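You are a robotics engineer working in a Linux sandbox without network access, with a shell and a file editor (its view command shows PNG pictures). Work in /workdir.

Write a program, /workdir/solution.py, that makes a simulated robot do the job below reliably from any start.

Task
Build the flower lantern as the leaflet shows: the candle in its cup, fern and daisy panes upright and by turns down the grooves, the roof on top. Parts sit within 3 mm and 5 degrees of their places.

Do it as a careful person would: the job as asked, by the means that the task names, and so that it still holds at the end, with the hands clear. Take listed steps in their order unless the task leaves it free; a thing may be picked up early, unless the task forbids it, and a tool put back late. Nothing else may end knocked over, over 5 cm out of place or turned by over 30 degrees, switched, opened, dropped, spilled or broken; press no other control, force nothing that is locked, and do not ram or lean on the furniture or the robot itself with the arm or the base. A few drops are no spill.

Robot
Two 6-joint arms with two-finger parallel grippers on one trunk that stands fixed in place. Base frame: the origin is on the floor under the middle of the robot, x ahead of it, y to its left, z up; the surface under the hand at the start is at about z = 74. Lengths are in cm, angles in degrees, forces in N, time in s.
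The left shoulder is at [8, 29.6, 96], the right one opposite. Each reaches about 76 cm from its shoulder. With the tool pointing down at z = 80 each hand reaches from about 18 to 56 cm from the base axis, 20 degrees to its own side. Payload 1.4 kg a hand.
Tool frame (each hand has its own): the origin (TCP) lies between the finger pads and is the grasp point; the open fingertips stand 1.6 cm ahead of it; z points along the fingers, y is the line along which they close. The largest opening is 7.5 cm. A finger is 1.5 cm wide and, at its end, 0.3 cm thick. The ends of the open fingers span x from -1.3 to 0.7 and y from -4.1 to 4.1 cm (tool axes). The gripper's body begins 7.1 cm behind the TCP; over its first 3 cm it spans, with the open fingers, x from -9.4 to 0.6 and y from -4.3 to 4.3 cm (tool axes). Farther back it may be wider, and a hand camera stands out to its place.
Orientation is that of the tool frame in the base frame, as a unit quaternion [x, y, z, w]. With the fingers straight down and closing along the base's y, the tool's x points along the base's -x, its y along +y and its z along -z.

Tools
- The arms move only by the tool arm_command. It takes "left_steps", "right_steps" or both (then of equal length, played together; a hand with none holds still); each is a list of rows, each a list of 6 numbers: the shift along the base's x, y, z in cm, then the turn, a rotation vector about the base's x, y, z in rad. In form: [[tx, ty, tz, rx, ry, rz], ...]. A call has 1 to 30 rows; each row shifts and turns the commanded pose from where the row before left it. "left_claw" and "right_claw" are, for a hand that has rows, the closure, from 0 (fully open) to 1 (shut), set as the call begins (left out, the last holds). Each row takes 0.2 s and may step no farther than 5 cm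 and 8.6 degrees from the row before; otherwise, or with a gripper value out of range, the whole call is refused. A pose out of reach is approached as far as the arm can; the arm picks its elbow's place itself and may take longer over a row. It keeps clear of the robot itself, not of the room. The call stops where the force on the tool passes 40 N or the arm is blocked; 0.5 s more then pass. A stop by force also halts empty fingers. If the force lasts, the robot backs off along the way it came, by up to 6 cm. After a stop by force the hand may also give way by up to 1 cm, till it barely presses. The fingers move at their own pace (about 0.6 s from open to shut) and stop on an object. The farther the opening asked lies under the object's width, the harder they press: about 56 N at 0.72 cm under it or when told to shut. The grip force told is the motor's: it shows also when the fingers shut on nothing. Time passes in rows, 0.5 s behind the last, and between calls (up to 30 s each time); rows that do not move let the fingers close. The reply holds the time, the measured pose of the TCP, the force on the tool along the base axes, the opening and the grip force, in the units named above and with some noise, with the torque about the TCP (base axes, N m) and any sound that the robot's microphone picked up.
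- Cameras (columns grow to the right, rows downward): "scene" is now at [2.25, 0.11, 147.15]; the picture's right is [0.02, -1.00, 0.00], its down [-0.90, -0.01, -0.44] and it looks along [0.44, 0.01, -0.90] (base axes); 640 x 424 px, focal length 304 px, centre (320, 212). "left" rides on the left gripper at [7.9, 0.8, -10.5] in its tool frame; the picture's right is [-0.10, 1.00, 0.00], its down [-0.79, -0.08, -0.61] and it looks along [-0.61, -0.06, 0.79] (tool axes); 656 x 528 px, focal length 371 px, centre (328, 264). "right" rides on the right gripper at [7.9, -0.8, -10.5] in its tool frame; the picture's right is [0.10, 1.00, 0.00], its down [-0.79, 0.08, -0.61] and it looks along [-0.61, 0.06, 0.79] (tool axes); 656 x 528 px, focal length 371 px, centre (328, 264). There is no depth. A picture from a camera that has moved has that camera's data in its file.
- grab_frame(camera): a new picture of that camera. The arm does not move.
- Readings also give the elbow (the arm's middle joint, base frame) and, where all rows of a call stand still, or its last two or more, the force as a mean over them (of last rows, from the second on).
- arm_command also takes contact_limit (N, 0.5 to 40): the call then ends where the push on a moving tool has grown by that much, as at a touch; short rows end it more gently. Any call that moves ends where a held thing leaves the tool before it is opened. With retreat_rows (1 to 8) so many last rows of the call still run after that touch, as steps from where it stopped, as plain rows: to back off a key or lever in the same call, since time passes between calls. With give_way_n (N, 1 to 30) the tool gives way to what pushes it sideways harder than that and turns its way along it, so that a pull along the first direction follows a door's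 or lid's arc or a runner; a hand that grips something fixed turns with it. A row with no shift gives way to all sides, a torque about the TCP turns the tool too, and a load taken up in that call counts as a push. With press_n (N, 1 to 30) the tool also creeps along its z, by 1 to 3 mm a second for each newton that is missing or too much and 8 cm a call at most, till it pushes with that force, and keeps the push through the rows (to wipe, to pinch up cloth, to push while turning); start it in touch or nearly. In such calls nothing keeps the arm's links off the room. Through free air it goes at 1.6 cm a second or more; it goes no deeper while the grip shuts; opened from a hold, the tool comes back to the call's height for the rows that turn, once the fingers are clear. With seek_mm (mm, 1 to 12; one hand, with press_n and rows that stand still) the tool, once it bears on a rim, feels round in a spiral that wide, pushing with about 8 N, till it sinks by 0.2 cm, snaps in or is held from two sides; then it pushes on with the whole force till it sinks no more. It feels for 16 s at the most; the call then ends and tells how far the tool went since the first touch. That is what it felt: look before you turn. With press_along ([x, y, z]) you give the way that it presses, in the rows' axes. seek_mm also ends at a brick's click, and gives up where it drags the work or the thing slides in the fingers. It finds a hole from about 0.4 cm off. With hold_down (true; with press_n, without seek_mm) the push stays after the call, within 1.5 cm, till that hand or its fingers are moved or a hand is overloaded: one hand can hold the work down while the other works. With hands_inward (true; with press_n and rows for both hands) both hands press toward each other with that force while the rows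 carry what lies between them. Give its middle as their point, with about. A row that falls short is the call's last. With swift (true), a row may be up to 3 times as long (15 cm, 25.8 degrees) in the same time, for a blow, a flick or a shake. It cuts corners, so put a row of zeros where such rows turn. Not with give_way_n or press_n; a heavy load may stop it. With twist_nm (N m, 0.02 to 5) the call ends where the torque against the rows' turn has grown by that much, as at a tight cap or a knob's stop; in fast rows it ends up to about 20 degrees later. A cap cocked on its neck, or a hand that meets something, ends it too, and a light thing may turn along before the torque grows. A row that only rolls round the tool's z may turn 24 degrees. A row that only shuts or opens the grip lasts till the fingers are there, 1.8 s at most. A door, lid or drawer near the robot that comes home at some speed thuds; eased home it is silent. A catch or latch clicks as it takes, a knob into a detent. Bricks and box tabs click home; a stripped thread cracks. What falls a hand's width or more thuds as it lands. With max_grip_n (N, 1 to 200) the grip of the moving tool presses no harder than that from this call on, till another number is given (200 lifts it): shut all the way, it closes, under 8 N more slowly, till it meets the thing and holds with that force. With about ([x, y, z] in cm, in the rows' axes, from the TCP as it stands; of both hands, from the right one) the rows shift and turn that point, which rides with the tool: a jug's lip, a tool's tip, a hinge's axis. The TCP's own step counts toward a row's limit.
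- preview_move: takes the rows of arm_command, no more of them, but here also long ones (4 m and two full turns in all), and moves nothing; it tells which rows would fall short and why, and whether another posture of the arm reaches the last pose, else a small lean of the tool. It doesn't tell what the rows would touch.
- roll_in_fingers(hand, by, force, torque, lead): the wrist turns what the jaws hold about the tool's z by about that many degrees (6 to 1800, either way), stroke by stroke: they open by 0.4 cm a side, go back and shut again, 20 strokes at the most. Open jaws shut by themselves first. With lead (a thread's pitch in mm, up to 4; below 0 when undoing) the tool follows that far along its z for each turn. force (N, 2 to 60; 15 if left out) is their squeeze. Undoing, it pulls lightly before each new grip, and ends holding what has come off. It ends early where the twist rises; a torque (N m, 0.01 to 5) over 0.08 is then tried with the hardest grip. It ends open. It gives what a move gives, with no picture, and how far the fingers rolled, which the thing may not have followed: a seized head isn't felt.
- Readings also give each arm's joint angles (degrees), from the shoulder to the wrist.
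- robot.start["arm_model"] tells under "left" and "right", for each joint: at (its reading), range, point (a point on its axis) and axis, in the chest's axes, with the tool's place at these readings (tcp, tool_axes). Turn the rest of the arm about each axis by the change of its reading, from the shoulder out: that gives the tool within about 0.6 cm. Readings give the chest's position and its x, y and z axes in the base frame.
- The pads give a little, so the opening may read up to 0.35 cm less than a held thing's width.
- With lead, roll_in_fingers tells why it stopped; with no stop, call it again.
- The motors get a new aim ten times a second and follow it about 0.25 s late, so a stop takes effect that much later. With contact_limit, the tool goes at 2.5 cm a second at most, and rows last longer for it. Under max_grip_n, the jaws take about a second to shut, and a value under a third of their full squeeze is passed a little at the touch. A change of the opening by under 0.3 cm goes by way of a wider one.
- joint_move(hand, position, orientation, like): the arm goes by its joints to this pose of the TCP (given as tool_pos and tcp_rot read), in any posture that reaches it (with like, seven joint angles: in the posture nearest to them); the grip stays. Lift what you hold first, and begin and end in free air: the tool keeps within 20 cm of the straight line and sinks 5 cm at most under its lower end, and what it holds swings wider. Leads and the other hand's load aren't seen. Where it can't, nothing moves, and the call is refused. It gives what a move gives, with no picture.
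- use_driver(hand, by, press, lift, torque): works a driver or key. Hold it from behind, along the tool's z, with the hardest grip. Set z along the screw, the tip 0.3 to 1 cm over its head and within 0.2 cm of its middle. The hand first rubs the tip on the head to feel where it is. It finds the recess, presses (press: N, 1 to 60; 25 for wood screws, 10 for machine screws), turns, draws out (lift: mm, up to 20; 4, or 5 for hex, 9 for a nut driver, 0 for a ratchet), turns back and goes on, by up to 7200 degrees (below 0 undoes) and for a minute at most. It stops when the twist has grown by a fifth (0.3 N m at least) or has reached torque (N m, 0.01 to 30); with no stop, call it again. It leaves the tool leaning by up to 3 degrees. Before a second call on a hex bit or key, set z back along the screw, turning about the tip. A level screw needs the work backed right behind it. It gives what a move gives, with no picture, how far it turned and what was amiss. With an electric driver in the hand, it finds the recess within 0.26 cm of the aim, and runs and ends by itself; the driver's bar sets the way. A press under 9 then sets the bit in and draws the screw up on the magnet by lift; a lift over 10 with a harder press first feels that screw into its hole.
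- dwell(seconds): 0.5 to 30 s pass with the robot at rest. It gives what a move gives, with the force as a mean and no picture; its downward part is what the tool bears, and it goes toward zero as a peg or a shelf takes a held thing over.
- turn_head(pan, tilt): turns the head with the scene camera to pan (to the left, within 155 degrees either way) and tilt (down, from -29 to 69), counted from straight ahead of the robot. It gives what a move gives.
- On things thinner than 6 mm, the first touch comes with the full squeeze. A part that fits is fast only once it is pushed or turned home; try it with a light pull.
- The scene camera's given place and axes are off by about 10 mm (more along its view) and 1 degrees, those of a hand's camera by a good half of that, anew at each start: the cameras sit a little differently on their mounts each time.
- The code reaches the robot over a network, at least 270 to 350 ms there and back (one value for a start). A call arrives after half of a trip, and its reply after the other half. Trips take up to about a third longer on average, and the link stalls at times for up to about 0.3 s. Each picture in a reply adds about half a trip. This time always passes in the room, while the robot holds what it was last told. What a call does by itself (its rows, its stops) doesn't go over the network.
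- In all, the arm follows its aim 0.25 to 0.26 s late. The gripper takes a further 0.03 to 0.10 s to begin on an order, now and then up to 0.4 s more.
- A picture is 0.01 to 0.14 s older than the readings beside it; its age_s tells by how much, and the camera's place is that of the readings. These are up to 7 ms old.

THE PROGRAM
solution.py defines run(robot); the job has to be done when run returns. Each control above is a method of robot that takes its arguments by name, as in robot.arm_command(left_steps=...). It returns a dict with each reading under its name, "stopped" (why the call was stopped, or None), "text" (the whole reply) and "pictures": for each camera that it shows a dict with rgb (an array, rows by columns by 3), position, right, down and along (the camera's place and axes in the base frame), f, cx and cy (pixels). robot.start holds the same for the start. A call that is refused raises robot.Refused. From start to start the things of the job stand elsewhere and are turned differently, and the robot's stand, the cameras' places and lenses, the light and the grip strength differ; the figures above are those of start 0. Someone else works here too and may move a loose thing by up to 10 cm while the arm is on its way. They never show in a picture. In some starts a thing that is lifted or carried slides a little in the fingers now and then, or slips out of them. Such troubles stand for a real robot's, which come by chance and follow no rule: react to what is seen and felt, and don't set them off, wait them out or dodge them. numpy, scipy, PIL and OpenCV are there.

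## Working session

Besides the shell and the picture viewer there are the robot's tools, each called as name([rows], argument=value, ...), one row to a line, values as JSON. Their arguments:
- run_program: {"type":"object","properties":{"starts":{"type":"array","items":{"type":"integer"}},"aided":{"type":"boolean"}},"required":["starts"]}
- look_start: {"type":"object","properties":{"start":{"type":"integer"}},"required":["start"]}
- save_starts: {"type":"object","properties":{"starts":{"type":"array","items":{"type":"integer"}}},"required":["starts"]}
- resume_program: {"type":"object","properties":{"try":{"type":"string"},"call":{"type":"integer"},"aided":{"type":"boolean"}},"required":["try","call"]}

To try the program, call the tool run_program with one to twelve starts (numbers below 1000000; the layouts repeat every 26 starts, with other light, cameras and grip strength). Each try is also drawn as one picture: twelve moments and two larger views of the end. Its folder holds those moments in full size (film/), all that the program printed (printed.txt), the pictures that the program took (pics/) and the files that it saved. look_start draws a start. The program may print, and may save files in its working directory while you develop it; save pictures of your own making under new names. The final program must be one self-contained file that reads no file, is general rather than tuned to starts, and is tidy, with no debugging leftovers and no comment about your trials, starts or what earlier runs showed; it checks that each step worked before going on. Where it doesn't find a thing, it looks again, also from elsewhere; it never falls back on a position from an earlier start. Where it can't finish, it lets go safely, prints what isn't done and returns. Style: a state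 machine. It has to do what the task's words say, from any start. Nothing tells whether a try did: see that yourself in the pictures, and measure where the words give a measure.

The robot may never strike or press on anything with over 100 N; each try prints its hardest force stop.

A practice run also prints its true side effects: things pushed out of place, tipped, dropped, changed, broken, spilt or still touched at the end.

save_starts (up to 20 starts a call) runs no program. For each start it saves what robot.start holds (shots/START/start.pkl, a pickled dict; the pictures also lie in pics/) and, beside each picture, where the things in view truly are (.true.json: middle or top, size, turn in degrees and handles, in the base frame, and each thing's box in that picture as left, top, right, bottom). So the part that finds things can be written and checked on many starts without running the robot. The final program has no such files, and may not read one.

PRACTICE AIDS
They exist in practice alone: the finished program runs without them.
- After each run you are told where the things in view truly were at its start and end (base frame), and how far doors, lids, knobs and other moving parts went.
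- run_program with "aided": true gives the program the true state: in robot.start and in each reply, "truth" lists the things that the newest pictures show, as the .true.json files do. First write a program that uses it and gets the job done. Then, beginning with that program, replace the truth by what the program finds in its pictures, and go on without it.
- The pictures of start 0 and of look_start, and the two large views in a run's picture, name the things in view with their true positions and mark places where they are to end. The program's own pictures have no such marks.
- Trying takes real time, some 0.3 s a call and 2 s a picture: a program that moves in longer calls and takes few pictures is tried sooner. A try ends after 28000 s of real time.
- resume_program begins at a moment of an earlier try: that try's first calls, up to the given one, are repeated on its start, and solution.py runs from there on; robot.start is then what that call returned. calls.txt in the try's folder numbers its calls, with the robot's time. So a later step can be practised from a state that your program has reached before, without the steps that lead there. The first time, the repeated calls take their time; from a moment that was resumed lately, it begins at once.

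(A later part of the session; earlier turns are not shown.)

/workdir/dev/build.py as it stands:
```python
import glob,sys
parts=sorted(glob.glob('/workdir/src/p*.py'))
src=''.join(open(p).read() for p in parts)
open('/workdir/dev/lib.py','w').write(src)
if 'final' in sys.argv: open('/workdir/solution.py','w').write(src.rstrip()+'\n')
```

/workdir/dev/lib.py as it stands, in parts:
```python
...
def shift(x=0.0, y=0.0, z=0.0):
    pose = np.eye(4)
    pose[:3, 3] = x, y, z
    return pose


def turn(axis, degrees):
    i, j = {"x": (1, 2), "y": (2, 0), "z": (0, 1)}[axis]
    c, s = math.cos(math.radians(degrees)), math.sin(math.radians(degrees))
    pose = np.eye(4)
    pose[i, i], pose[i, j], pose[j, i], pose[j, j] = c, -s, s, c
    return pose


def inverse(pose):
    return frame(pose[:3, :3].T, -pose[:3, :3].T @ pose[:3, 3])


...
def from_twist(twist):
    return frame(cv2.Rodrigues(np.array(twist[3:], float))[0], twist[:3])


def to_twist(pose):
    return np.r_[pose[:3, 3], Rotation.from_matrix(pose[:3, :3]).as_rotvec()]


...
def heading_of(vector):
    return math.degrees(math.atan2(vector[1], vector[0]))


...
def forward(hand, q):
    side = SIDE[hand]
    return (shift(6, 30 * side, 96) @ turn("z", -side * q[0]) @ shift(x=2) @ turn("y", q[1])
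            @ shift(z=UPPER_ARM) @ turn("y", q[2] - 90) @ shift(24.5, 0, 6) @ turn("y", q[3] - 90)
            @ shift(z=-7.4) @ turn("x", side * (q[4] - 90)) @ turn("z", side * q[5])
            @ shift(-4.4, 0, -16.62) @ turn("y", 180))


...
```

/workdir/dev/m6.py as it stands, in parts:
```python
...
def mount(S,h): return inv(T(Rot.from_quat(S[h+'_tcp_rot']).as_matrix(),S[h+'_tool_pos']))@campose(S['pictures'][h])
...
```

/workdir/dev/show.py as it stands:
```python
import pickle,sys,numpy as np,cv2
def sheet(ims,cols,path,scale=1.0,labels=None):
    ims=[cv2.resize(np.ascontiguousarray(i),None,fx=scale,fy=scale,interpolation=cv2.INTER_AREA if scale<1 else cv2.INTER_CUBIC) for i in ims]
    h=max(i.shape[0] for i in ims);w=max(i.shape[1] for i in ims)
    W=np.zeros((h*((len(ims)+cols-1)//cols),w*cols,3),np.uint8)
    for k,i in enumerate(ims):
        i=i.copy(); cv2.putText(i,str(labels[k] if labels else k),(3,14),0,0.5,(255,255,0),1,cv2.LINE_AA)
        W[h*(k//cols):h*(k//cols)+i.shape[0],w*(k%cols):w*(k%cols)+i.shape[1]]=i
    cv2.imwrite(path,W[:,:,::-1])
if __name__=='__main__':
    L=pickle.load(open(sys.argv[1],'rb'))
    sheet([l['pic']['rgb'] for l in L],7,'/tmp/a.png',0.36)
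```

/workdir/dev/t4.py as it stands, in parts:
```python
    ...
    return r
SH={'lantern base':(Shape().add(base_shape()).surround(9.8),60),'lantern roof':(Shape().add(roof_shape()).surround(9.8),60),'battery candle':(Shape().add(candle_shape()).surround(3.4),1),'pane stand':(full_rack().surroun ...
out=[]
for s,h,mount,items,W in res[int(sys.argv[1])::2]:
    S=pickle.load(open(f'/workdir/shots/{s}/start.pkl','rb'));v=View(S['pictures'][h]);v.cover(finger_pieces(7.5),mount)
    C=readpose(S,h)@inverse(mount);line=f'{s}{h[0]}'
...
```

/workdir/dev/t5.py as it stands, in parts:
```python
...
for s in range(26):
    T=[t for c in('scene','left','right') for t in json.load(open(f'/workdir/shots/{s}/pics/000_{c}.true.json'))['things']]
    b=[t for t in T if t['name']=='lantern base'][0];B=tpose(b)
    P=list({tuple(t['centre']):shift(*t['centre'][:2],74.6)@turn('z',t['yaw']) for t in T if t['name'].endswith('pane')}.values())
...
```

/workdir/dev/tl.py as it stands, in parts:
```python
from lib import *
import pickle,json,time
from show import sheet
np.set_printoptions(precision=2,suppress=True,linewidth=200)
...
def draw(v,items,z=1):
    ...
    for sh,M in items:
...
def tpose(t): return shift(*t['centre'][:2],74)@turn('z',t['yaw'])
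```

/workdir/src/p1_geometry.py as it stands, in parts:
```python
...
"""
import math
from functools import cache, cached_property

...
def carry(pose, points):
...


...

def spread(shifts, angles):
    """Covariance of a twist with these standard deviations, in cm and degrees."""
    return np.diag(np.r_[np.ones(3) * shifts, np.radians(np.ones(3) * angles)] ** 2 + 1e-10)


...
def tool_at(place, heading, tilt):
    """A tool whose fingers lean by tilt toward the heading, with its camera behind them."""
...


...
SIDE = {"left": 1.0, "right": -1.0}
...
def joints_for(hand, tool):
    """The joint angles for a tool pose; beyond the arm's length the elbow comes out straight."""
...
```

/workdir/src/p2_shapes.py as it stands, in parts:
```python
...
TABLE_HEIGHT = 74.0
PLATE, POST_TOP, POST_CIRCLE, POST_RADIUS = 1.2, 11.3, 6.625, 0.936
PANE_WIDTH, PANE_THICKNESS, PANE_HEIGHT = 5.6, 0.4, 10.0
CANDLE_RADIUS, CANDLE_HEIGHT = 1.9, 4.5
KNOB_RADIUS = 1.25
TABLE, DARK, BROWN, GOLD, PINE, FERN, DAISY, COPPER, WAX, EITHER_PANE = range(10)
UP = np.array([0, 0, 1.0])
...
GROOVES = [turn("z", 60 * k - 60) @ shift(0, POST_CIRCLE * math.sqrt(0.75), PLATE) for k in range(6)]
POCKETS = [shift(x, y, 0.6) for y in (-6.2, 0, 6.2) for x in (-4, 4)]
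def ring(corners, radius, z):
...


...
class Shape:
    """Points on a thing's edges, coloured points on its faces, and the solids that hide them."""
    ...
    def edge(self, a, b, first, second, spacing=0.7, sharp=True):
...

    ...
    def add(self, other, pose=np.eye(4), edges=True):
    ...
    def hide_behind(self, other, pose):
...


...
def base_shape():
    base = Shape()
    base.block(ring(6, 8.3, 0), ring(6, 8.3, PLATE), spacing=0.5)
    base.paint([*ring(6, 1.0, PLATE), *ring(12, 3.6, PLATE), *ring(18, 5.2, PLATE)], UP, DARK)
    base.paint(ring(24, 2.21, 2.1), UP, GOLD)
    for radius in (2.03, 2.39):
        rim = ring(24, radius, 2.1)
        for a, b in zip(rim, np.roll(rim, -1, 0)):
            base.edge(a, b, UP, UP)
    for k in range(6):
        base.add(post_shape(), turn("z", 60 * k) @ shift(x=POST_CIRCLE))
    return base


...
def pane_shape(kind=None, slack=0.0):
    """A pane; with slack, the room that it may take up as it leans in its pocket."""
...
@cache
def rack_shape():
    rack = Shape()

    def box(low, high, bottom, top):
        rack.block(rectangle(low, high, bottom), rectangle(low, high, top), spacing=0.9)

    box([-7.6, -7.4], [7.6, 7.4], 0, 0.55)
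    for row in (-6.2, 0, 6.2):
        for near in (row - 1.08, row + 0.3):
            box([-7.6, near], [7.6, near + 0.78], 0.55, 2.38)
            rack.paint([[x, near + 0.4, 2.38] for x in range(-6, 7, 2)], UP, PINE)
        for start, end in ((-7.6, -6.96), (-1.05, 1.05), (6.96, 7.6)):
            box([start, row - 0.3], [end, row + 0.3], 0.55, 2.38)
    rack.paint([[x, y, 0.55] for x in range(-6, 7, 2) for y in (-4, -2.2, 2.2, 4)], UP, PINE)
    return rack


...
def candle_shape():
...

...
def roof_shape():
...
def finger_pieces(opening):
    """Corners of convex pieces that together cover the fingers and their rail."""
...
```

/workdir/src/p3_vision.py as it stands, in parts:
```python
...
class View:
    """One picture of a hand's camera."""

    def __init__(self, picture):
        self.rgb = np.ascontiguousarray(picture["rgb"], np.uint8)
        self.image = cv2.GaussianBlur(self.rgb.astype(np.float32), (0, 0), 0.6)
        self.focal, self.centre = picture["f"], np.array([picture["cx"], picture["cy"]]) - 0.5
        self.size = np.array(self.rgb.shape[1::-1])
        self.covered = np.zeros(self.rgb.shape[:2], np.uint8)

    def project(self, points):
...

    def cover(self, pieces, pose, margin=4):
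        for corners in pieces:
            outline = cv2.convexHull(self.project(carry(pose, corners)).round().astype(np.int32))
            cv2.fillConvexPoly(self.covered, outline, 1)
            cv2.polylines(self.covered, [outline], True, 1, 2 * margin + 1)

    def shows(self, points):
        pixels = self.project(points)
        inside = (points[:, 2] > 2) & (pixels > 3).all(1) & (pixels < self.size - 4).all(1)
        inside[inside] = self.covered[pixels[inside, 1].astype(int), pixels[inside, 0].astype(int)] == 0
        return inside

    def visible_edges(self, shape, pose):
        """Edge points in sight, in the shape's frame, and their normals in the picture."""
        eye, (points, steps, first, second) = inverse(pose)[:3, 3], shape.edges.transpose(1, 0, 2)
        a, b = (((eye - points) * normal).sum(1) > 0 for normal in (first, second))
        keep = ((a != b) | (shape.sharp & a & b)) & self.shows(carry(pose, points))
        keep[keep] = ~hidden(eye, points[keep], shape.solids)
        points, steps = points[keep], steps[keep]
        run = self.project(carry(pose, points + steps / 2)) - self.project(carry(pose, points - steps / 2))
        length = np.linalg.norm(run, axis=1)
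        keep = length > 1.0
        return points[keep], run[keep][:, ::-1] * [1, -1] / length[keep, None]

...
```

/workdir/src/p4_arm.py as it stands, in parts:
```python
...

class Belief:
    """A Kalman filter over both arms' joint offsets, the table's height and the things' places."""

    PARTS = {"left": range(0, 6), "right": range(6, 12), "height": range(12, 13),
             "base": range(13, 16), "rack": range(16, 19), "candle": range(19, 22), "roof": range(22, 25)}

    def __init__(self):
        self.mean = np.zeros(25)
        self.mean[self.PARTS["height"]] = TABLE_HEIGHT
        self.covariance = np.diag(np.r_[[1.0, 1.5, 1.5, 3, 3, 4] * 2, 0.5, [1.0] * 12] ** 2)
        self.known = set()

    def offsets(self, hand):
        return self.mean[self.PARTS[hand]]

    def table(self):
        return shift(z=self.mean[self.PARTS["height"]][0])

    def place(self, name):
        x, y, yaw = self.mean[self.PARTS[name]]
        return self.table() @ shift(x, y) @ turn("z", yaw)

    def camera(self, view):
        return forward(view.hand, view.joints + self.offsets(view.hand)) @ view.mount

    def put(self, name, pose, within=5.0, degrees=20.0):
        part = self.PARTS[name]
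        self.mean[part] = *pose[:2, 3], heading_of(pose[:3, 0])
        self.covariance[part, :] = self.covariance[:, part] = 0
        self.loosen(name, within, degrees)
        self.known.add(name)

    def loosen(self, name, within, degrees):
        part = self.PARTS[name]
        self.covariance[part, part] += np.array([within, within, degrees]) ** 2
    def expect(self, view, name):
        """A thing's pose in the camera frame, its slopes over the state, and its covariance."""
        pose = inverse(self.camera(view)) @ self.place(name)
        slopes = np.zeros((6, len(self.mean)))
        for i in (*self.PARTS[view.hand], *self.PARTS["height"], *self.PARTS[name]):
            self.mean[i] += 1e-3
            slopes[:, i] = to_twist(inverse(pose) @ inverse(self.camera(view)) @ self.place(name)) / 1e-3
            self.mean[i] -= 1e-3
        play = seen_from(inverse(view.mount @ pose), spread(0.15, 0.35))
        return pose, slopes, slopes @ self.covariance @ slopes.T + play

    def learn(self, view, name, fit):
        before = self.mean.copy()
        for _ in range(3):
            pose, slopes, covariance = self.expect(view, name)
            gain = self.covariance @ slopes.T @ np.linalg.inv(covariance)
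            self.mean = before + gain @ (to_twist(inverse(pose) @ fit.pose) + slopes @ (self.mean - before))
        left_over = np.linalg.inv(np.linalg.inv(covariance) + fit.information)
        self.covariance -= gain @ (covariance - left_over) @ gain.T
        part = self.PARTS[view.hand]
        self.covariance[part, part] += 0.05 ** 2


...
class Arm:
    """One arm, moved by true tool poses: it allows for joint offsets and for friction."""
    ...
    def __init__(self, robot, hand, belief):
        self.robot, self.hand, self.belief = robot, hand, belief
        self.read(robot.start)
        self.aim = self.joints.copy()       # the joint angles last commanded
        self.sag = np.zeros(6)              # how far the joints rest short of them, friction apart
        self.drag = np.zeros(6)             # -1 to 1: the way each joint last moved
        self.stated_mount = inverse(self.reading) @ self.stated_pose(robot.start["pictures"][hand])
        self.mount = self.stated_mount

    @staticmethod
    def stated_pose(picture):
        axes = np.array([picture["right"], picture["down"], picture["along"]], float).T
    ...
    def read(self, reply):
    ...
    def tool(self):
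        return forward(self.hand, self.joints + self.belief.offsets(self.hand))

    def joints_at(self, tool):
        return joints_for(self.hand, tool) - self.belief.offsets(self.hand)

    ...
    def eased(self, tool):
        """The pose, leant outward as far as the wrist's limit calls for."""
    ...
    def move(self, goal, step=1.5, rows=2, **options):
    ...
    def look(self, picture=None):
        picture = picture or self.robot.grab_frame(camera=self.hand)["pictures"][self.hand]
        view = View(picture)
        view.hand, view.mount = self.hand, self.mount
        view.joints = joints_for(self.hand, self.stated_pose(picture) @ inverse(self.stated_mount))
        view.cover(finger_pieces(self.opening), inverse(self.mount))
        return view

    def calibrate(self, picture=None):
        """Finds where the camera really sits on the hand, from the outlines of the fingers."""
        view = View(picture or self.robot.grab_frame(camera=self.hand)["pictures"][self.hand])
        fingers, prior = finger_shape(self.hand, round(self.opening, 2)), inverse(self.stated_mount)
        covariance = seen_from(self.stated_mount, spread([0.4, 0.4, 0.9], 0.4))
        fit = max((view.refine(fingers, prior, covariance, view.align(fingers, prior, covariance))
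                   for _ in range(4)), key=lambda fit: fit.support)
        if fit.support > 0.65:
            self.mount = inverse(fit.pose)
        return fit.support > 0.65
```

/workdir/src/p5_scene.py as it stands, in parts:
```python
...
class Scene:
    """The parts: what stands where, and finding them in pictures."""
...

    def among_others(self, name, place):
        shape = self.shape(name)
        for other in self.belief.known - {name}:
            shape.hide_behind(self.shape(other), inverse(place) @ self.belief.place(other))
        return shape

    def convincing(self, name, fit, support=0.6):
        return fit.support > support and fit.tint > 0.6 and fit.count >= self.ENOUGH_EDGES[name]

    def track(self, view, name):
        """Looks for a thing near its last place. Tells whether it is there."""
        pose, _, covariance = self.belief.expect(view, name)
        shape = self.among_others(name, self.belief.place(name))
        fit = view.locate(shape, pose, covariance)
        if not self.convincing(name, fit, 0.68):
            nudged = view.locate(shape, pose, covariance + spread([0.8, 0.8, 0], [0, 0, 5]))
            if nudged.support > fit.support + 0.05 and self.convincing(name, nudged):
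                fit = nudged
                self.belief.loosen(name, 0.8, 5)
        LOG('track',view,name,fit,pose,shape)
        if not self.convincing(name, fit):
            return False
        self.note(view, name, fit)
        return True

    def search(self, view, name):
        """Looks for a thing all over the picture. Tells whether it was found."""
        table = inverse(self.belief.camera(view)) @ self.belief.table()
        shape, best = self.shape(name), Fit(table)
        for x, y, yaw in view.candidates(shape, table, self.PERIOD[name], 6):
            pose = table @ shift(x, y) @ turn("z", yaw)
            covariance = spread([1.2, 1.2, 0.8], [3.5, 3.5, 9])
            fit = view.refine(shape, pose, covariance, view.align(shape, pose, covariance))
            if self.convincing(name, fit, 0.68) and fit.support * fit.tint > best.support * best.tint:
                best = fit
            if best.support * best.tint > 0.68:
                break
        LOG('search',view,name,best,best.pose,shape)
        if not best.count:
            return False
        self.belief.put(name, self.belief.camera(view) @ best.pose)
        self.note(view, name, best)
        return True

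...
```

View /tmp/a.png

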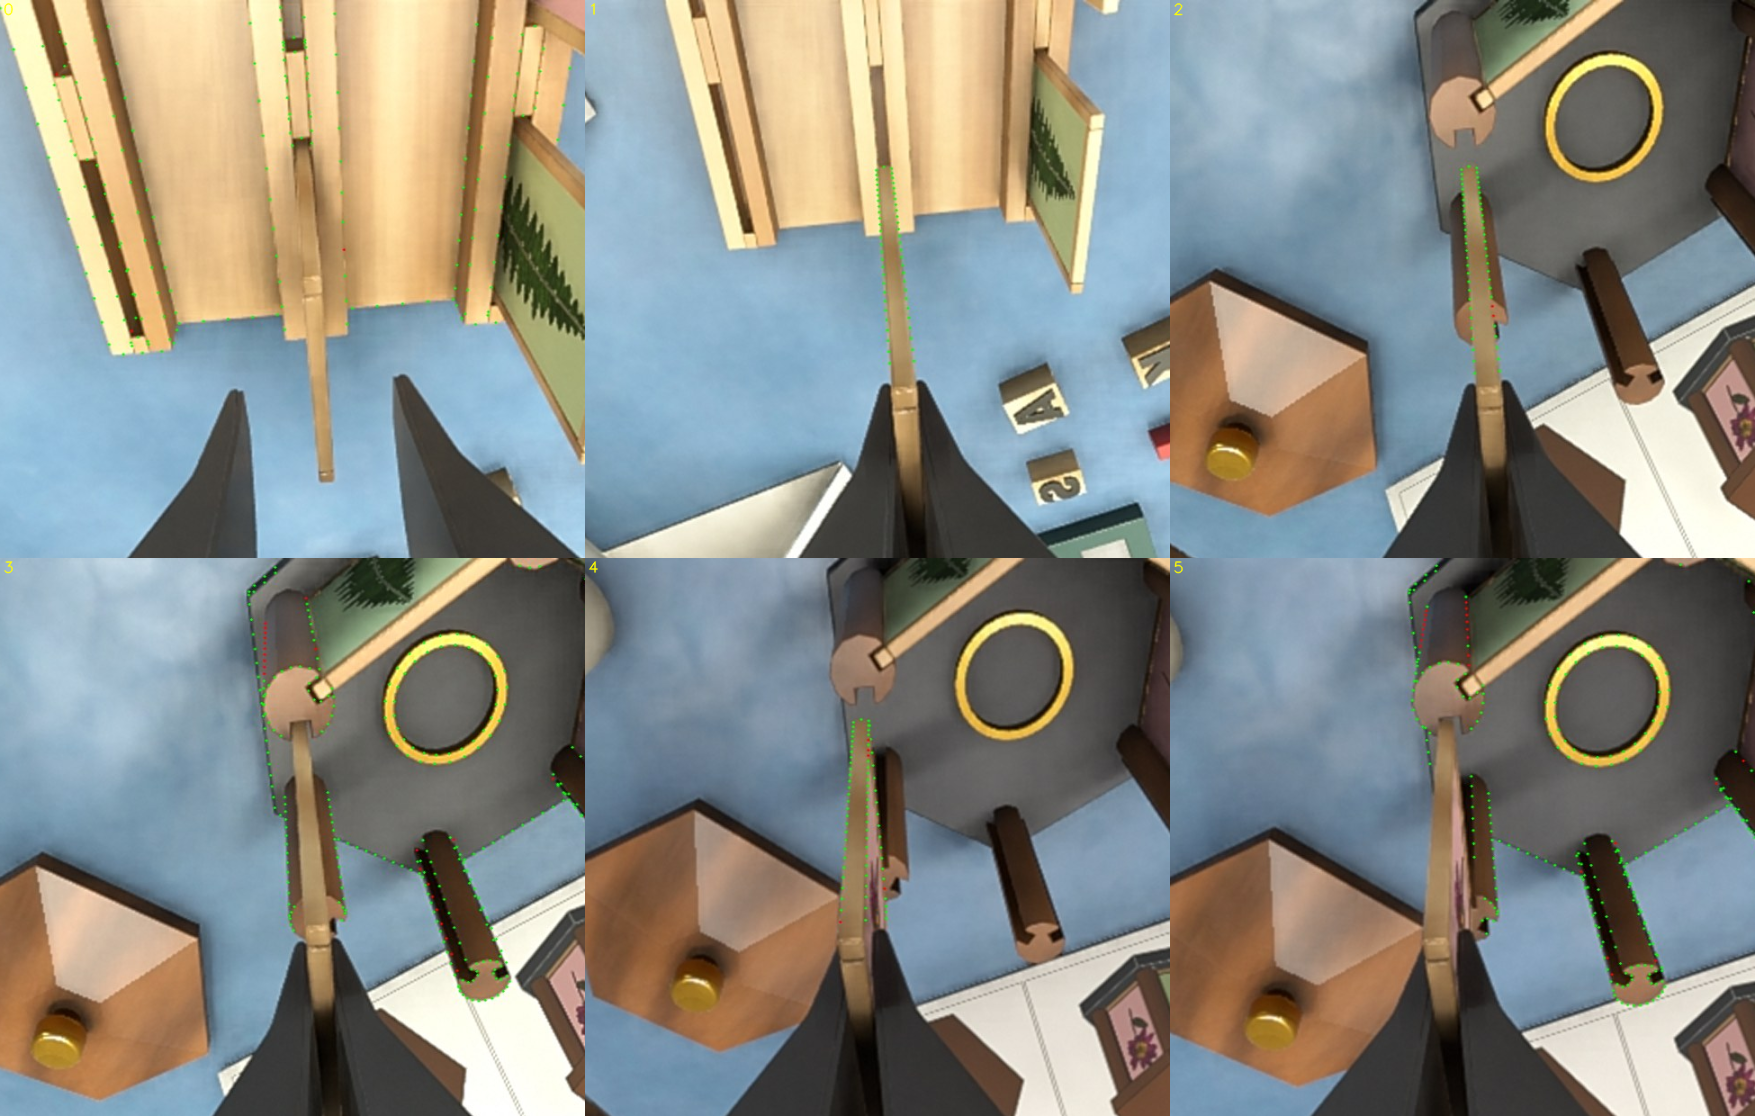

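```bash
cd /workdir/dev; cat > t6.py <<'E'
from tl import *
import glob
from scipy.optimize import least_squares
for s,b,r in((3,(38,8.6,-90),(38.5,31.2,-110)),(16,(33.9,2.2,100),(36.1,26.5,-105))):
    O=[pickle.load(open(f,'rb')) for f in sorted(glob.glob(f'/workdir/runs/009_start{s}/ov/*.pkl'))]
    O=[o for k,o in enumerate(O) if o['name']=='base' or(o['name']=='rack' and k<8)]
    def res(v,use,pr=True):
        R=[]
        for o in O:
            q=o['joints'];a=np.radians([q[1],q[1]+q[2]-90-13.8,q[1]+q[2]+q[3]-180])
            g=np.array([0,26*np.sin(a[0])*.03+25*np.cos(a[1])*.02,25*np.cos(a[1])*.04,-np.sin(a[2]),np.radians(q[4]-90),0])
            C=shift(*v[18:21])@forward('left',q+v[:6]+v[12:18]*g)@o['mount']@from_twist(np.r_[v[21:24],0,0,0])
            t,w=(b,v[6:9]) if o['name']=='base' else(r,v[9:12]);per=60 if o['name']=='base' else 180
            W=C@o['pose'];W0=shift(t[0]+w[0],t[1]+w[1],74)@turn('z',t[2]+w[2]);W0=W0@turn('z',per*round(heading_of((inverse(W0)@W)[:3,0])/per))
            T0=inverse(C@inverse(o['mount']));d=to_twist(T0@W0@inverse(W)@inverse(T0))
            R.append(d*[10,10,10,57.3,57.3,57.3])
        R=np.array(R)
        if not pr: return R
        return np.r_[(R/[1,1,1,.2,.2,.2]).ravel(),v[:6]/3,v[6:12]/[.05,.05,.3,.05,.05,.3],v[12:18]/(3 if 'g' in use else 1e-4),v[18:21]/(1 if 'b' in use else 1e-4),v[21:24]/(.5 if 'm' in use else 1e-4)]
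    for use in('','g','b','m','gbm'):
        x=least_squares(res,np.zeros(24),args=(use,)).x;print(s,use,'rms',res(x,use,False).std(0),abs(res(x,use,False).mean(0)).max().round(2),x[:6],x[12:] if use else '')
E
python3 t6.py
```

```text
3  rms [1.41 1.02 1.28 0.13 0.14 0.14] 0.19 [-0.79  2.11 -2.54  3.88 -0.2  -1.29] 
3 g rms [1.35 1.16 0.91 0.13 0.18 0.15] 0.18 [-0.79  2.74 -3.11  4.1  -0.17 -1.25] [-0.   -0.73  0.46 -1.35 -1.18  0.    0.   -0.    0.   -0.    0.    0.  ]
3 b rms [0.69 0.55 0.62 0.14 0.16 0.14] 0.09 [-0.12  0.65 -0.74  3.59 -0.17 -0.93] [-0.    0.    0.   -0.   -0.    0.    0.99  0.03 -0.07 -0.    0.    0.  ]
3 m rms [1.44 0.99 1.26 0.13 0.14 0.14] 0.1 [-0.86  2.09 -2.59  3.95 -0.21 -1.41] [ 0.   -0.    0.   -0.   -0.   -0.    0.   -0.    0.   -0.06 -0.02  0.02]
3 gbm rms [0.67 0.54 0.61 0.12 0.15 0.14] 0.09 [-0.13  0.15 -0.81  3.58 -0.14 -0.95] [ 0.    0.37  0.29  0.23 -1.33  0.    1.04  0.    0.24 -0.02 -0.2   0.29]
16  rms [1.08 1.01 0.49 0.18 0.08 0.15] 0.45 [ 0.03  0.7  -1.25  1.97  1.47  1.81] 
16 g rms [1.14 0.9  0.55 0.13 0.08 0.15] 0.18 [ 0.03  0.62 -1.37  1.81  1.51  1.84] [ 0.    0.09  0.15  1.46 -2.24 -0.    0.   -0.    0.   -0.   -0.   -0.  ]
16 b rms [0.61 0.81 0.66 0.18 0.08 0.15] 0.47 [ 0.6   0.05 -0.19  1.6   1.49  2.14] [-0.    0.    0.    0.   -0.   -0.    0.56  0.07  0.07 -0.   -0.   -0.  ]
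16 m rms [0.96 0.93 0.56 0.17 0.08 0.15] 0.12 [-0.11  0.85 -1.02  1.58  1.46  1.65] [-0.   -0.    0.    0.   -0.    0.    0.   -0.    0.   -0.06  0.05 -0.22]
16 gbm rms [0.51 0.67 0.52 0.12 0.07 0.14] 0.01 [ 0.64 -0.71 -0.15  1.04  1.53  2.15] [-0.    0.66  0.58  2.15 -1.95 -0.    0.7   0.02  0.5  -0.   -0.24  0.19]
```

```bash
cd /workdir/src; python3 - <<'E'
s=open('p4_arm.py').read()
a=s.index('class Belief');b=s.index('    def put(')
s=s[:a]+'''class Belief:
    """A Kalman filter over each arm's six joint offsets and its shift, and the things' x, y and yaw."""

    PARTS = {"left": range(0, 9), "right": range(9, 18),
             "base": range(18, 21), "rack": range(21, 24), "candle": range(24, 27), "roof": range(27, 30)}

    def __init__(self):
        self.mean = np.zeros(30)
        self.covariance = np.diag(np.r_[[1.0, 1.0, 1.0, 3, 3, 4, 0.7, 0.5, 0.6] * 2, [1.0] * 12] ** 2)
        self.known = set()

    def tool(self, hand, joints):
        errors = self.mean[self.PARTS[hand]]
        return shift(*errors[6:]) @ forward(hand, joints + errors[:6])

    def joints(self, hand, tool):
        errors = self.mean[self.PARTS[hand]]
        return joints_for(hand, shift(*-errors[6:]) @ tool) - errors[:6]

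    def camera(self, view):
        return self.tool(view.hand, view.joints) @ view.mount

    def place(self, name):
        x, y, yaw = self.mean[self.PARTS[name]]
        return shift(x, y, TABLE_HEIGHT) @ turn("z", yaw)

'''+s[b:]
s=s.replace('''(*self.PARTS[view.hand], *self.PARTS["height"], *self.PARTS[name])''','''(*self.PARTS[view.hand], *self.PARTS[name])''')
s=s.replace("part = self.PARTS[view.hand]\n","part = self.PARTS[view.hand][:6]\n")
s=s.replace("return forward(self.hand, self.joints + self.belief.offsets(self.hand))","return self.belief.tool(self.hand, self.joints)")
s=s.replace("return joints_for(self.hand, tool) - self.belief.offsets(self.hand)","return self.belief.joints(self.hand, tool)")
s=s.replace("spread(0.15, 0.35))","spread(0.12, 0.3))")
s=s.replace('''        self.mount = self.stated_mount

''','''        self.mount = self.stated_mount
        self.load = None                    # what it holds: a shape and its pose in the tool frame

''')
s=s.replace('''        view = View(picture)
        view.hand, view.mount = self.hand, self.mount
''','''        view = View(picture, self.mount)
        view.hand, view.load = self.hand, self.load
''').replace("view.cover(finger_pieces(self.opening), inverse(self.mount))","view.cover(finger_pieces(self.opening))")
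s=s.replace('''["pictures"][self.hand])
        fingers''','''["pictures"][self.hand], self.mount)
        fingers''')
open('p4_arm.py','w').write(s)

s=open('p3_vision.py').read()
s=s.replace('''    def __init__(self, picture):
''','''    def __init__(self, picture, mount):
        self.mount = mount
''')
s=s.replace('''    def cover(self, pieces, pose, margin=4):
        for corners in pieces:
            outline = cv2.convexHull(self.project(carry(pose, corners)).round().astype(np.int32))
            cv2.fillConvexPoly(self.covered, outline, 1)
            cv2.polylines(self.covered, [outline], True, 1, 2 * margin + 1)
''','''    def cover(self, pieces):
        """Marks what these convex pieces of the hand hide."""
        for corners in pieces:
            outline = cv2.convexHull(self.project(carry(inverse(self.mount), corners)).round().astype(np.int32))
            cv2.fillConvexPoly(self.covered, outline, 1)
            cv2.polylines(self.covered, [outline], True, 1, 7)
''')
s=s.replace('''        inside[inside] = self.covered[pixels[inside, 1].astype(int), pixels[inside, 0].astype(int)] == 0
''','''        columns, rows = pixels[inside].astype(int).T
        before_fingers = carry(self.mount, points[inside])[:, 0] > 0.9
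        inside[inside] = before_fingers | (self.covered[rows, columns] == 0)
''')
s=s.replace("keep = length > 1.0","keep = length > 0.8")
open('p3_vision.py','w').write(s)

s=open('p2_shapes.py').read()
s=s.replace("POST_RADIUS = 1.2, 11.3","POST_RADIUS = 1.4, 11.3").replace("2.21, 2.1)","2.21, 2.2)").replace("ring(24, radius, 2.1)","ring(24, radius, 2.2)")
s=s.replace('''@cache
def rack_shape''','''@cache
def held_pane_shape():
    """A pane as its own hand's camera sees it, edge on; its two corners tell if it has slid."""
    pane, x, y = Shape().add(pane_shape()), -PANE_WIDTH / 2, PANE_THICKNESS / 4
    for _ in range(5):
        pane.edge([x, -y, 0], [x, y, 0], [-1, 0, 0], -UP, y)
        pane.edge([x, -y, PANE_HEIGHT], [x, y, PANE_HEIGHT], [-1, 0, 0], UP, y)
    return pane


@cache
def rack_shape''')
s=s.rstrip()+'''


@cache
def hand_points(opening):
    """Points on the outside of the fingers, the gripper's body and the camera."""
    boxes = [((-9.4, 0.6), (-5.0, 5.0), (-12.0, -7.1)), ((6.0, 11.0), (-3.0, 3.0), (-14.0, -9.0))]
    pieces = finger_pieces(opening)[:-1] + [[[x, y, z] for x in a for y in b for z in c] for a, b, c in boxes]
    points = []
    for corners in np.array(pieces):
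        for i, j in ((i, i | bit) for i in range(8) for bit in (1, 2, 4) if not i & bit):
            points += list(np.linspace(corners[i], corners[j], 2 + int(np.linalg.norm(corners[i] - corners[j]) / 0.8)))
    return np.unique(np.round(points, 2), axis=0)


def clearance(points, solids):
    """About how far the points stay off the solids."""
    planes = np.vstack(solids)
    starts = np.cumsum([0] + [len(solid) for solid in solids[:-1]])
    return np.maximum.reduceat(points @ planes[:, :3].T + planes[:, 3], starts, axis=1).min()


'''
open('p2_shapes.py','w').write(s)

s=open('p5_scene.py').read()
s=s.replace("@ self.belief.table()","@ shift(z=TABLE_HEIGHT)")
a=s.index("    def among_others");b=s.index("    def convincing")
s=s[:a]+'''    def obstacles(self, apart_from=None):
        shape = Shape()
        for name in self.belief.known - {apart_from}:
            shape.hide_behind(self.shape(name), self.belief.place(name))
        return shape

    def as_seen(self, view, name, pose):
        """The thing's shape, with all that may stand between it and the camera."""
        shape = self.shape(name).hide_behind(self.obstacles(name), inverse(self.belief.place(name)))
        if view.load:
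            shape.hide_behind(view.load[0], inverse(view.mount @ pose) @ view.load[1])
        return shape

'''+s[b:]
s=s.replace("self.among_others(name, self.belief.place(name))","self.as_seen(view, name, pose)")
open('p5_scene.py','w').write(s)
E
cat > p6_plan.py <<'E'
# ---------------------------------------------------------------------------- planning

class Part:
    """How one sort of part is gripped and set down."""

    def __init__(self, shape, width, opening, grip, tilts, above, mouth, play):
        self.shape, self.width, self.opening = shape, width, opening
        self.grip = grip          # the grasp point in the part's frame
        self.tilts = tilts        # the tool's tilts to choose from, the best first
        self.above = above        # this far over the grasp point the fingertips clear the part
        self.mouth = mouth        # how far over its seat the part enters what guides it
        self.play = play          # how far off it may be there, along its x and y

    def tool(self, tilt):
        return tool_at(self.grip, 0, tilt)


CANDLE = Part(candle_shape(), 2 * CANDLE_RADIUS, 6.2, (0, 0, 4.1), (23, 26, 20, 29), 4.6, 0.8, (0.09, 0.09))
PANE = Part(held_pane_shape(), PANE_THICKNESS, 3.0, (-0.7, 0, 9.0), (5, 10, 0, 15, -5, 20, -10, 25, -15),
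            3.4, POST_TOP - PLATE, (0.09, 0.055))
ROOF = Part(roof_shape(), 2 * KNOB_RADIUS, 5.5, (0, 0, 4.8), (10, 15, 5, 20, 0, 25, 30, 35), 3.0, 0.5, (0.1, 0.1))
POST = Part(base_shape(), 2 * POST_RADIUS, 4.0, (0, 0, POST_TOP - 0.9), (15, 20, 10, 25, 5, 30, 0), 3.4, 0, (1, 1))
HALF_TURNS = [np.eye(4), turn("z", 180)]
COMFORT = 6.0     # degrees off the joint limits beyond which a pose is no better


class Transfer:
    """One part's way, by one arm, from a place on one thing to a place on another."""

    def __init__(self, part, arm, grip, source, pickup, seat, pocket=None, groove=None):
        self.part, self.arm, self.grip = part, arm, grip
        self.source, self.pickup, self.seat = source, pickup, seat
        self.pocket, self.groove = pocket, groove


class Planner:
    """Chooses arms, grips and places that are within reach and clear of the other things."""

    def __init__(self, scene, arms):
        self.scene, self.arms = scene, arms

    def reach(self, arm, tool, rise):
        return min(COMFORT, arm.margin(tool), arm.margin(shift(z=rise) @ tool))

    def merit(self, arm, tool, rise, opening, solids):
        """Above 0 for a usable pose, and higher the easier it is."""
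        margin = self.reach(arm, tool, rise)
        if margin < 2:
            return margin - 20
        points = carry(tool, hand_points(opening))
        room = min(clearance(points, solids), np.hypot(*points[:, :2].T).min() - 11, 0.8)
        if room < 0.15:
            return room - 10
        return margin + 5 * room - abs(arm.joints_at(tool)[5]) / 100

    def best(self, arm, thing, places, grip, rise, opening, solids):
        """The best of the places on a thing, each a (pose, label), as (merit, pose, label)."""
        return max(((self.merit(arm, thing @ pose @ grip, rise, opening, solids), pose, label)
                    for pose, label in places), key=lambda option: option[0])

    def pickups(self, part, kind):
        if part is PANE:
            return "rack", [(POCKETS[k] @ half, k) for k in range(6) if self.scene.pockets[k] == kind
                            for half in HALF_TURNS]
        if part is CANDLE:
            return "candle", [(turn("z", 20 * k), None) for k in range(18)]
        return "roof", [(turn("z", 60 * k), None) for k in range(6)]

    @staticmethod
    def seats(part, groove):
        if part is PANE:
            return [(GROOVES[groove] @ half, groove) for half in HALF_TURNS]
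        if part is CANDLE:
            return [(turn("z", 60 * k + 30) @ shift(z=PLATE), None) for k in range(6)]
        return [(turn("z", 60 * k) @ shift(z=ROOF_SEAT), None) for k in range(6)]

    def best_seat(self, part, arm, grip, groove):
        rise = POST_TOP if part is CANDLE else part.mouth + 1.2
        return self.best(arm, self.scene.belief.place("base"), self.seats(part, groove), grip, rise,
                         part.width + 1.0, self.scene.obstacles().solids)

    def grips(self, part, kind):
        """The usable ways to pick the part up, as (merit, transfer)."""
        source, pickups = self.pickups(part, kind)
        thing, solids = self.scene.belief.place(source), self.scene.obstacles().solids
        for arm in self.arms.values():
            for rank, tilt in enumerate(part.tilts):
                for twist in (0, 20, 40) if part is ROOF else (0,):
                    grip = turn("z", twist) @ part.tool(tilt)
                    merit, pickup, pocket = self.best(arm, thing, pickups, grip, part.above + 3, part.opening, solids)
                    if merit > 0:
                        yield merit - 0.3 * rank, Transfer(part, arm, grip, source, pickup, None, pocket)

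    def transfer(self, part, grips, groove=None):
        """The best whole transfer with one of these grips, as (merit, transfer), or None."""
        options = []
        for merit, plan in grips:
            fitness, seat, _ = self.best_seat(part, plan.arm, plan.grip, groove)
            if fitness > 0:
                options.append((merit + fitness, Transfer(part, plan.arm, plan.grip, plan.source, plan.pickup,
                                                          seat, plan.pocket, groove)))
        return max(options, key=lambda option: option[0], default=None)

    def ease(self, base, needs):
        """The least joint margin among the placings still to come, with the base at this pose."""
        least = COMFORT
        for part, grips, groove in needs:
            rise = POST_TOP if part is CANDLE else part.mouth + 1.2
            margin = -99
            for (_, plan), (seat, _) in itertools.product(grips, self.seats(part, groove)):
                margin = max(margin, self.reach(plan.arm, base @ seat @ plan.grip, rise))
                if margin >= least:
                    break
            least = min(least, margin)
            if least < 0:
                break
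        return least

    def base_move(self, needs, arms, bare_table):
        """The shortest move of the base that brings all that is to come within easy reach."""
        base, others = self.scene.belief.place("base"), self.scene.obstacles("base").solids
        outline = np.vstack([ring(6, 8.3, 1), ring(6, 7.2, 1) @ turn("z", 30)[:3, :3], ring(6, 7.6, 10)])
        moves = [(math.hypot(x, y) + abs(yaw) / 8, shift(x, y) @ base @ turn("z", yaw))
                 for x in np.arange(-16, 5, 1.5) for y in np.arange(-15, 16, 1.5) for yaw in range(-24, 25, 12)]
        options = []
        for cost, goal in sorted(moves, key=lambda move: move[0]):
            if options and cost > options[0][0] + 5:
                break
            way = [blend(base, goal, share) for share in (1, 0.7, 0.4)]
            if min(clearance(carry(pose, outline), others) for pose in way) < min(1.0, clearance(carry(base, outline), others)):
                continue
            ease = self.ease(goal, needs)
            plan = ease > 3 and bare_table(goal) and self.post_grip(goal, arms)
            if plan:
                options.append((cost, ease, plan))
                if ease >= COMFORT:
                    break
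        return max(options, key=lambda option: 2 * option[1] - option[0])[2] if options else None

    def post_grip(self, goal, arms):
        """How to take the base by a post and set it down at the goal."""
        base, own = self.scene.belief.place("base"), self.scene.shape("base").solids
        others, options = self.scene.obstacles("base").solids, []
        for arm, k, heading, (rank, tilt) in itertools.product(arms, range(6), (90, -90), enumerate(POST.tilts)):
            grip = turn("z", 60 * k) @ shift(x=POST_CIRCLE) @ turn("z", heading) @ POST.tool(tilt)
            if clearance(carry(grip, hand_points(POST.width + 0.6)), own) > 0.15:
                merit = min(self.merit(arm, pose @ grip, POST.above + 3, POST.opening, others) for pose in (base, goal))
                options.append((merit - 0.3 * rank, Transfer(POST, arm, grip, "base", np.eye(4), goal)))
        merit, plan = max(options, key=lambda option: option[0], default=(0, None))
        return plan if merit > 0 else None

    def viewpoint(self, arm, point, distance, lowest, swing=0.0, tilt=15.0):
        """A tool pose from which the camera has the point above the fingertips."""
        options = []
        sight = arm.mount[:3, 3] + distance * np.array([-0.34, 0, 0.94])
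        straight = heading_of(np.subtract(point[:2], (6, 30 * SIDE[arm.hand])))
        for aside, lean in itertools.product(range(-45, 46, 15), range(-10, 56, 5)):
            tool = tool_at(point, straight + swing + aside, lean) @ shift(*-sight)
            tool[2, 3] = max(tool[2, 3], lowest)
            body = np.hypot(*carry(tool, hand_points(7.5))[:, :2].T).min()
            merit = min(arm.margin(tool), 4) + min(body, 13) - abs(aside) / 30 - abs(lean - tilt) / 15
            options.append((merit, tool))
        return arm.eased(max(options, key=lambda option: option[0])[1])


E
python3 - <<'E'
s=open('/workdir/src/p1_geometry.py').read()
s=s.replace("import math\n","import itertools\nimport math\n")
s=s.replace('''def spread(''','''def blend(start, goal, share):
    return start @ from_twist(share * to_twist(inverse(start) @ goal))


def spread(''')
open('/workdir/src/p1_geometry.py','w').write(s)
s=open('/workdir/src/p2_shapes.py').read()
s=s.replace("KNOB_RADIUS = 1.25","KNOB_RADIUS, ROOF_SEAT = 1.25, 10.8")
open('/workdir/src/p2_shapes.py','w').write(s)
E
cd ../dev; python3 build.py; cat > t7.py <<'E'
from tl import *
import sys
class R: pass
for s in range(int(sys.argv[1]),26,2):
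    r=R();r.start=pickle.load(open(f'/workdir/shots/{s}/start.pkl','rb'))
    T=[t for c in('scene','left','right') for t in json.load(open(f'/workdir/shots/{s}/pics/000_{c}.true.json'))['things']]
    g=lambda n:([t for t in T if t['name']==n]+[None])[0]
    sc=Scene();B=sc.belief;arms={h:Arm(r,h,B) for h in SIDE};pl=Planner(sc,arms)
    P=list({tuple(t['centre']):t for t in T if t['name'].endswith('pane')}.values())
    rk=g('pane stand') or dict(centre=np.mean([p['centre'] for p in P],0),yaw=P[0]['yaw'])
    for n,t in(('base',g('lantern base')),('rack',rk),('candle',g('battery candle')),('roof',g('lantern roof'))): B.put(n,tpose(t))
    sc.pockets=[FERN,DAISY,DAISY,FERN,FERN,DAISY];t0=time.time()
    d=lambda o:'none' if o is None else f"{o[1].arm.hand[0]}{math.degrees(math.acos(-o[1].grip[2,2])):.0f}/{o[0]:.0f}"
    line=f'{s:2d} candle '+d(pl.transfer(CANDLE,list(pl.grips(CANDLE,None))));B.known.discard('candle');sc.candle_in=True
    G={k:list(pl.grips(PANE,k)) for k in(FERN,DAISY)};RG=list(pl.grips(ROOF,None))
    needs=[(PANE,G[(FERN,DAISY)[k%2]],k) for k in range(6)]+[(ROOF,RG,None)]
    e=pl.ease(B.place('base'),needs);line+=f' ease {e:.0f}'
    if e<3:
        m=pl.base_move(needs,arms.values(),lambda g:True)
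        if m is None: line+=' NOMOVE'
        else:
            line+=f" move {m.arm.hand[0]} {(m.seat-B.place('base'))[:2,3]} {heading_of((inverse(B.place('base'))@m.seat)[:3,0]):.0f} ease {pl.ease(m.seat,needs):.0f}";B.put('base',m.seat)
    print(line,*[d(pl.transfer(p,gr,k)) for p,gr,k in needs],f'{time.time()-t0:.0f}s')
E
export OMP_NUM_THREADS=1 OPENBLAS_NUM_THREADS=1; (python3 t7.py 0 > /tmp/o0 2>&1 & python3 t7.py 1 >/tmp/o1 2>&1; wait); cat /tmp/o0 /tmp/o1 | sort -n
```

```text
 0 candle r23/20 ease -15 move r [-1.   1.5] -12 ease 6 l25/13 r25/16 l15/18 l15/18 l15/18 l15/18 r10/18 3s
 1 candle l23/20 ease 6 l15/18 l15/18 r25/16 l15/18 l15/18 r20/18 r10/18 2s
 2 candle r23/20 ease -15 move r [-1.  0.] -12 ease 6 none none l15/18 l15/18 l15/18 l15/18 r15/18 2s
 3 candle r23/20 ease 6 l15/18 l15/18 l15/18 l15/18 l15/18 l15/18 r15/18 2s
 4 candle r23/20 ease 6 l15/18 l15/18 l15/19 l15/18 l15/18 l15/18 r10/18 2s
 5 candle r23/20 ease 6 r15/18 r15/19 r15/18 r15/18 r15/18 r15/18 r10/18 2s
 6 candle r23/20 ease 6 l15/18 l15/15 l15/18 l15/18 l15/17 l15/18 r15/18 1s
 7 candle l23/20 ease -15 move l [-2.5  6. ] -12 ease 6 none l25/15 l15/19 l15/18 l15/18 l15/19 r10/18 4s
 8 candle r23/20 ease 0 move r [-1.   1.5] 0 ease 6 l25/13 l25/14 l15/18 l15/18 l15/18 l15/18 r15/18 2s
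 9 candle l23/20 ease -15 move r [-2.5  3. ] -12 ease 6 none r15/18 l15/18 l15/18 l15/18 l15/18 r10/18 3s
10 candle l23/20 ease -8 move l [-2.5  1.5] 0 ease 6 l25/15 l25/13 l15/18 l15/18 l15/18 l15/18 r25/17 3s
11 candle l26/19 ease 6 l15/18 l15/18 l15/18 l15/18 l15/18 l15/19 l10/18 3s
12 candle r23/20 ease 6 r25/15 r20/17 l15/18 l15/18 l15/18 l15/18 r10/18 2s
13 candle r23/20 ease -15 move r [-7.  3.] -12 ease 6 none r25/16 l15/18 l15/18 l15/18 l15/18 r10/18 5s
14 candle r23/20 ease 6 r15/19 r15/18 l15/19 r15/18 l15/18 r15/18 r10/18 2s
15 candle r23/19 ease 6 r15/19 r15/18 l15/18 r15/19 l15/18 r15/18 r10/18 1s
16 candle l23/20 ease 4 l15/17 l15/18 l15/18 l5/12 l15/18 l15/18 r10/18 2s
17 candle l23/20 ease 6 l15/18 l15/18 l15/18 l25/13 l15/18 l15/18 r10/18 2s
18 candle r23/20 ease 6 l15/18 r15/18 r15/19 l15/19 r15/19 r15/18 r10/18 2s
19 candle r23/19 ease 6 l15/18 r15/18 r15/19 l15/19 r15/18 r15/19 r10/18 2s
20 candle r23/20 ease -15 move r [-7.  3.] -24 ease 6 l15/18 l15/18 none none l15/18 l15/18 r10/18 5s
21 candle r23/20 ease 6 l15/18 l15/18 l15/18 l15/18 l15/18 l15/18 r10/18 2s
22 candle r23/20 ease 6 r20/17 r20/17 l15/18 r15/19 l15/18 r15/18 r10/18 2s
23 candle r23/20 ease -1 move r [-1.  0.] 0 ease 6 r25/15 l25/17 r15/18 l15/18 r15/18 r15/18 r30/17 2s
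24 candle r23/20 ease 6 l20/16 l15/18 l15/18 l15/18 l15/18 l15/18 r15/18 2s
25 candle r23/19 ease 6 r15/19 r15/18 l15/18 r15/19 r15/18 r15/18 r10/18 2s
```

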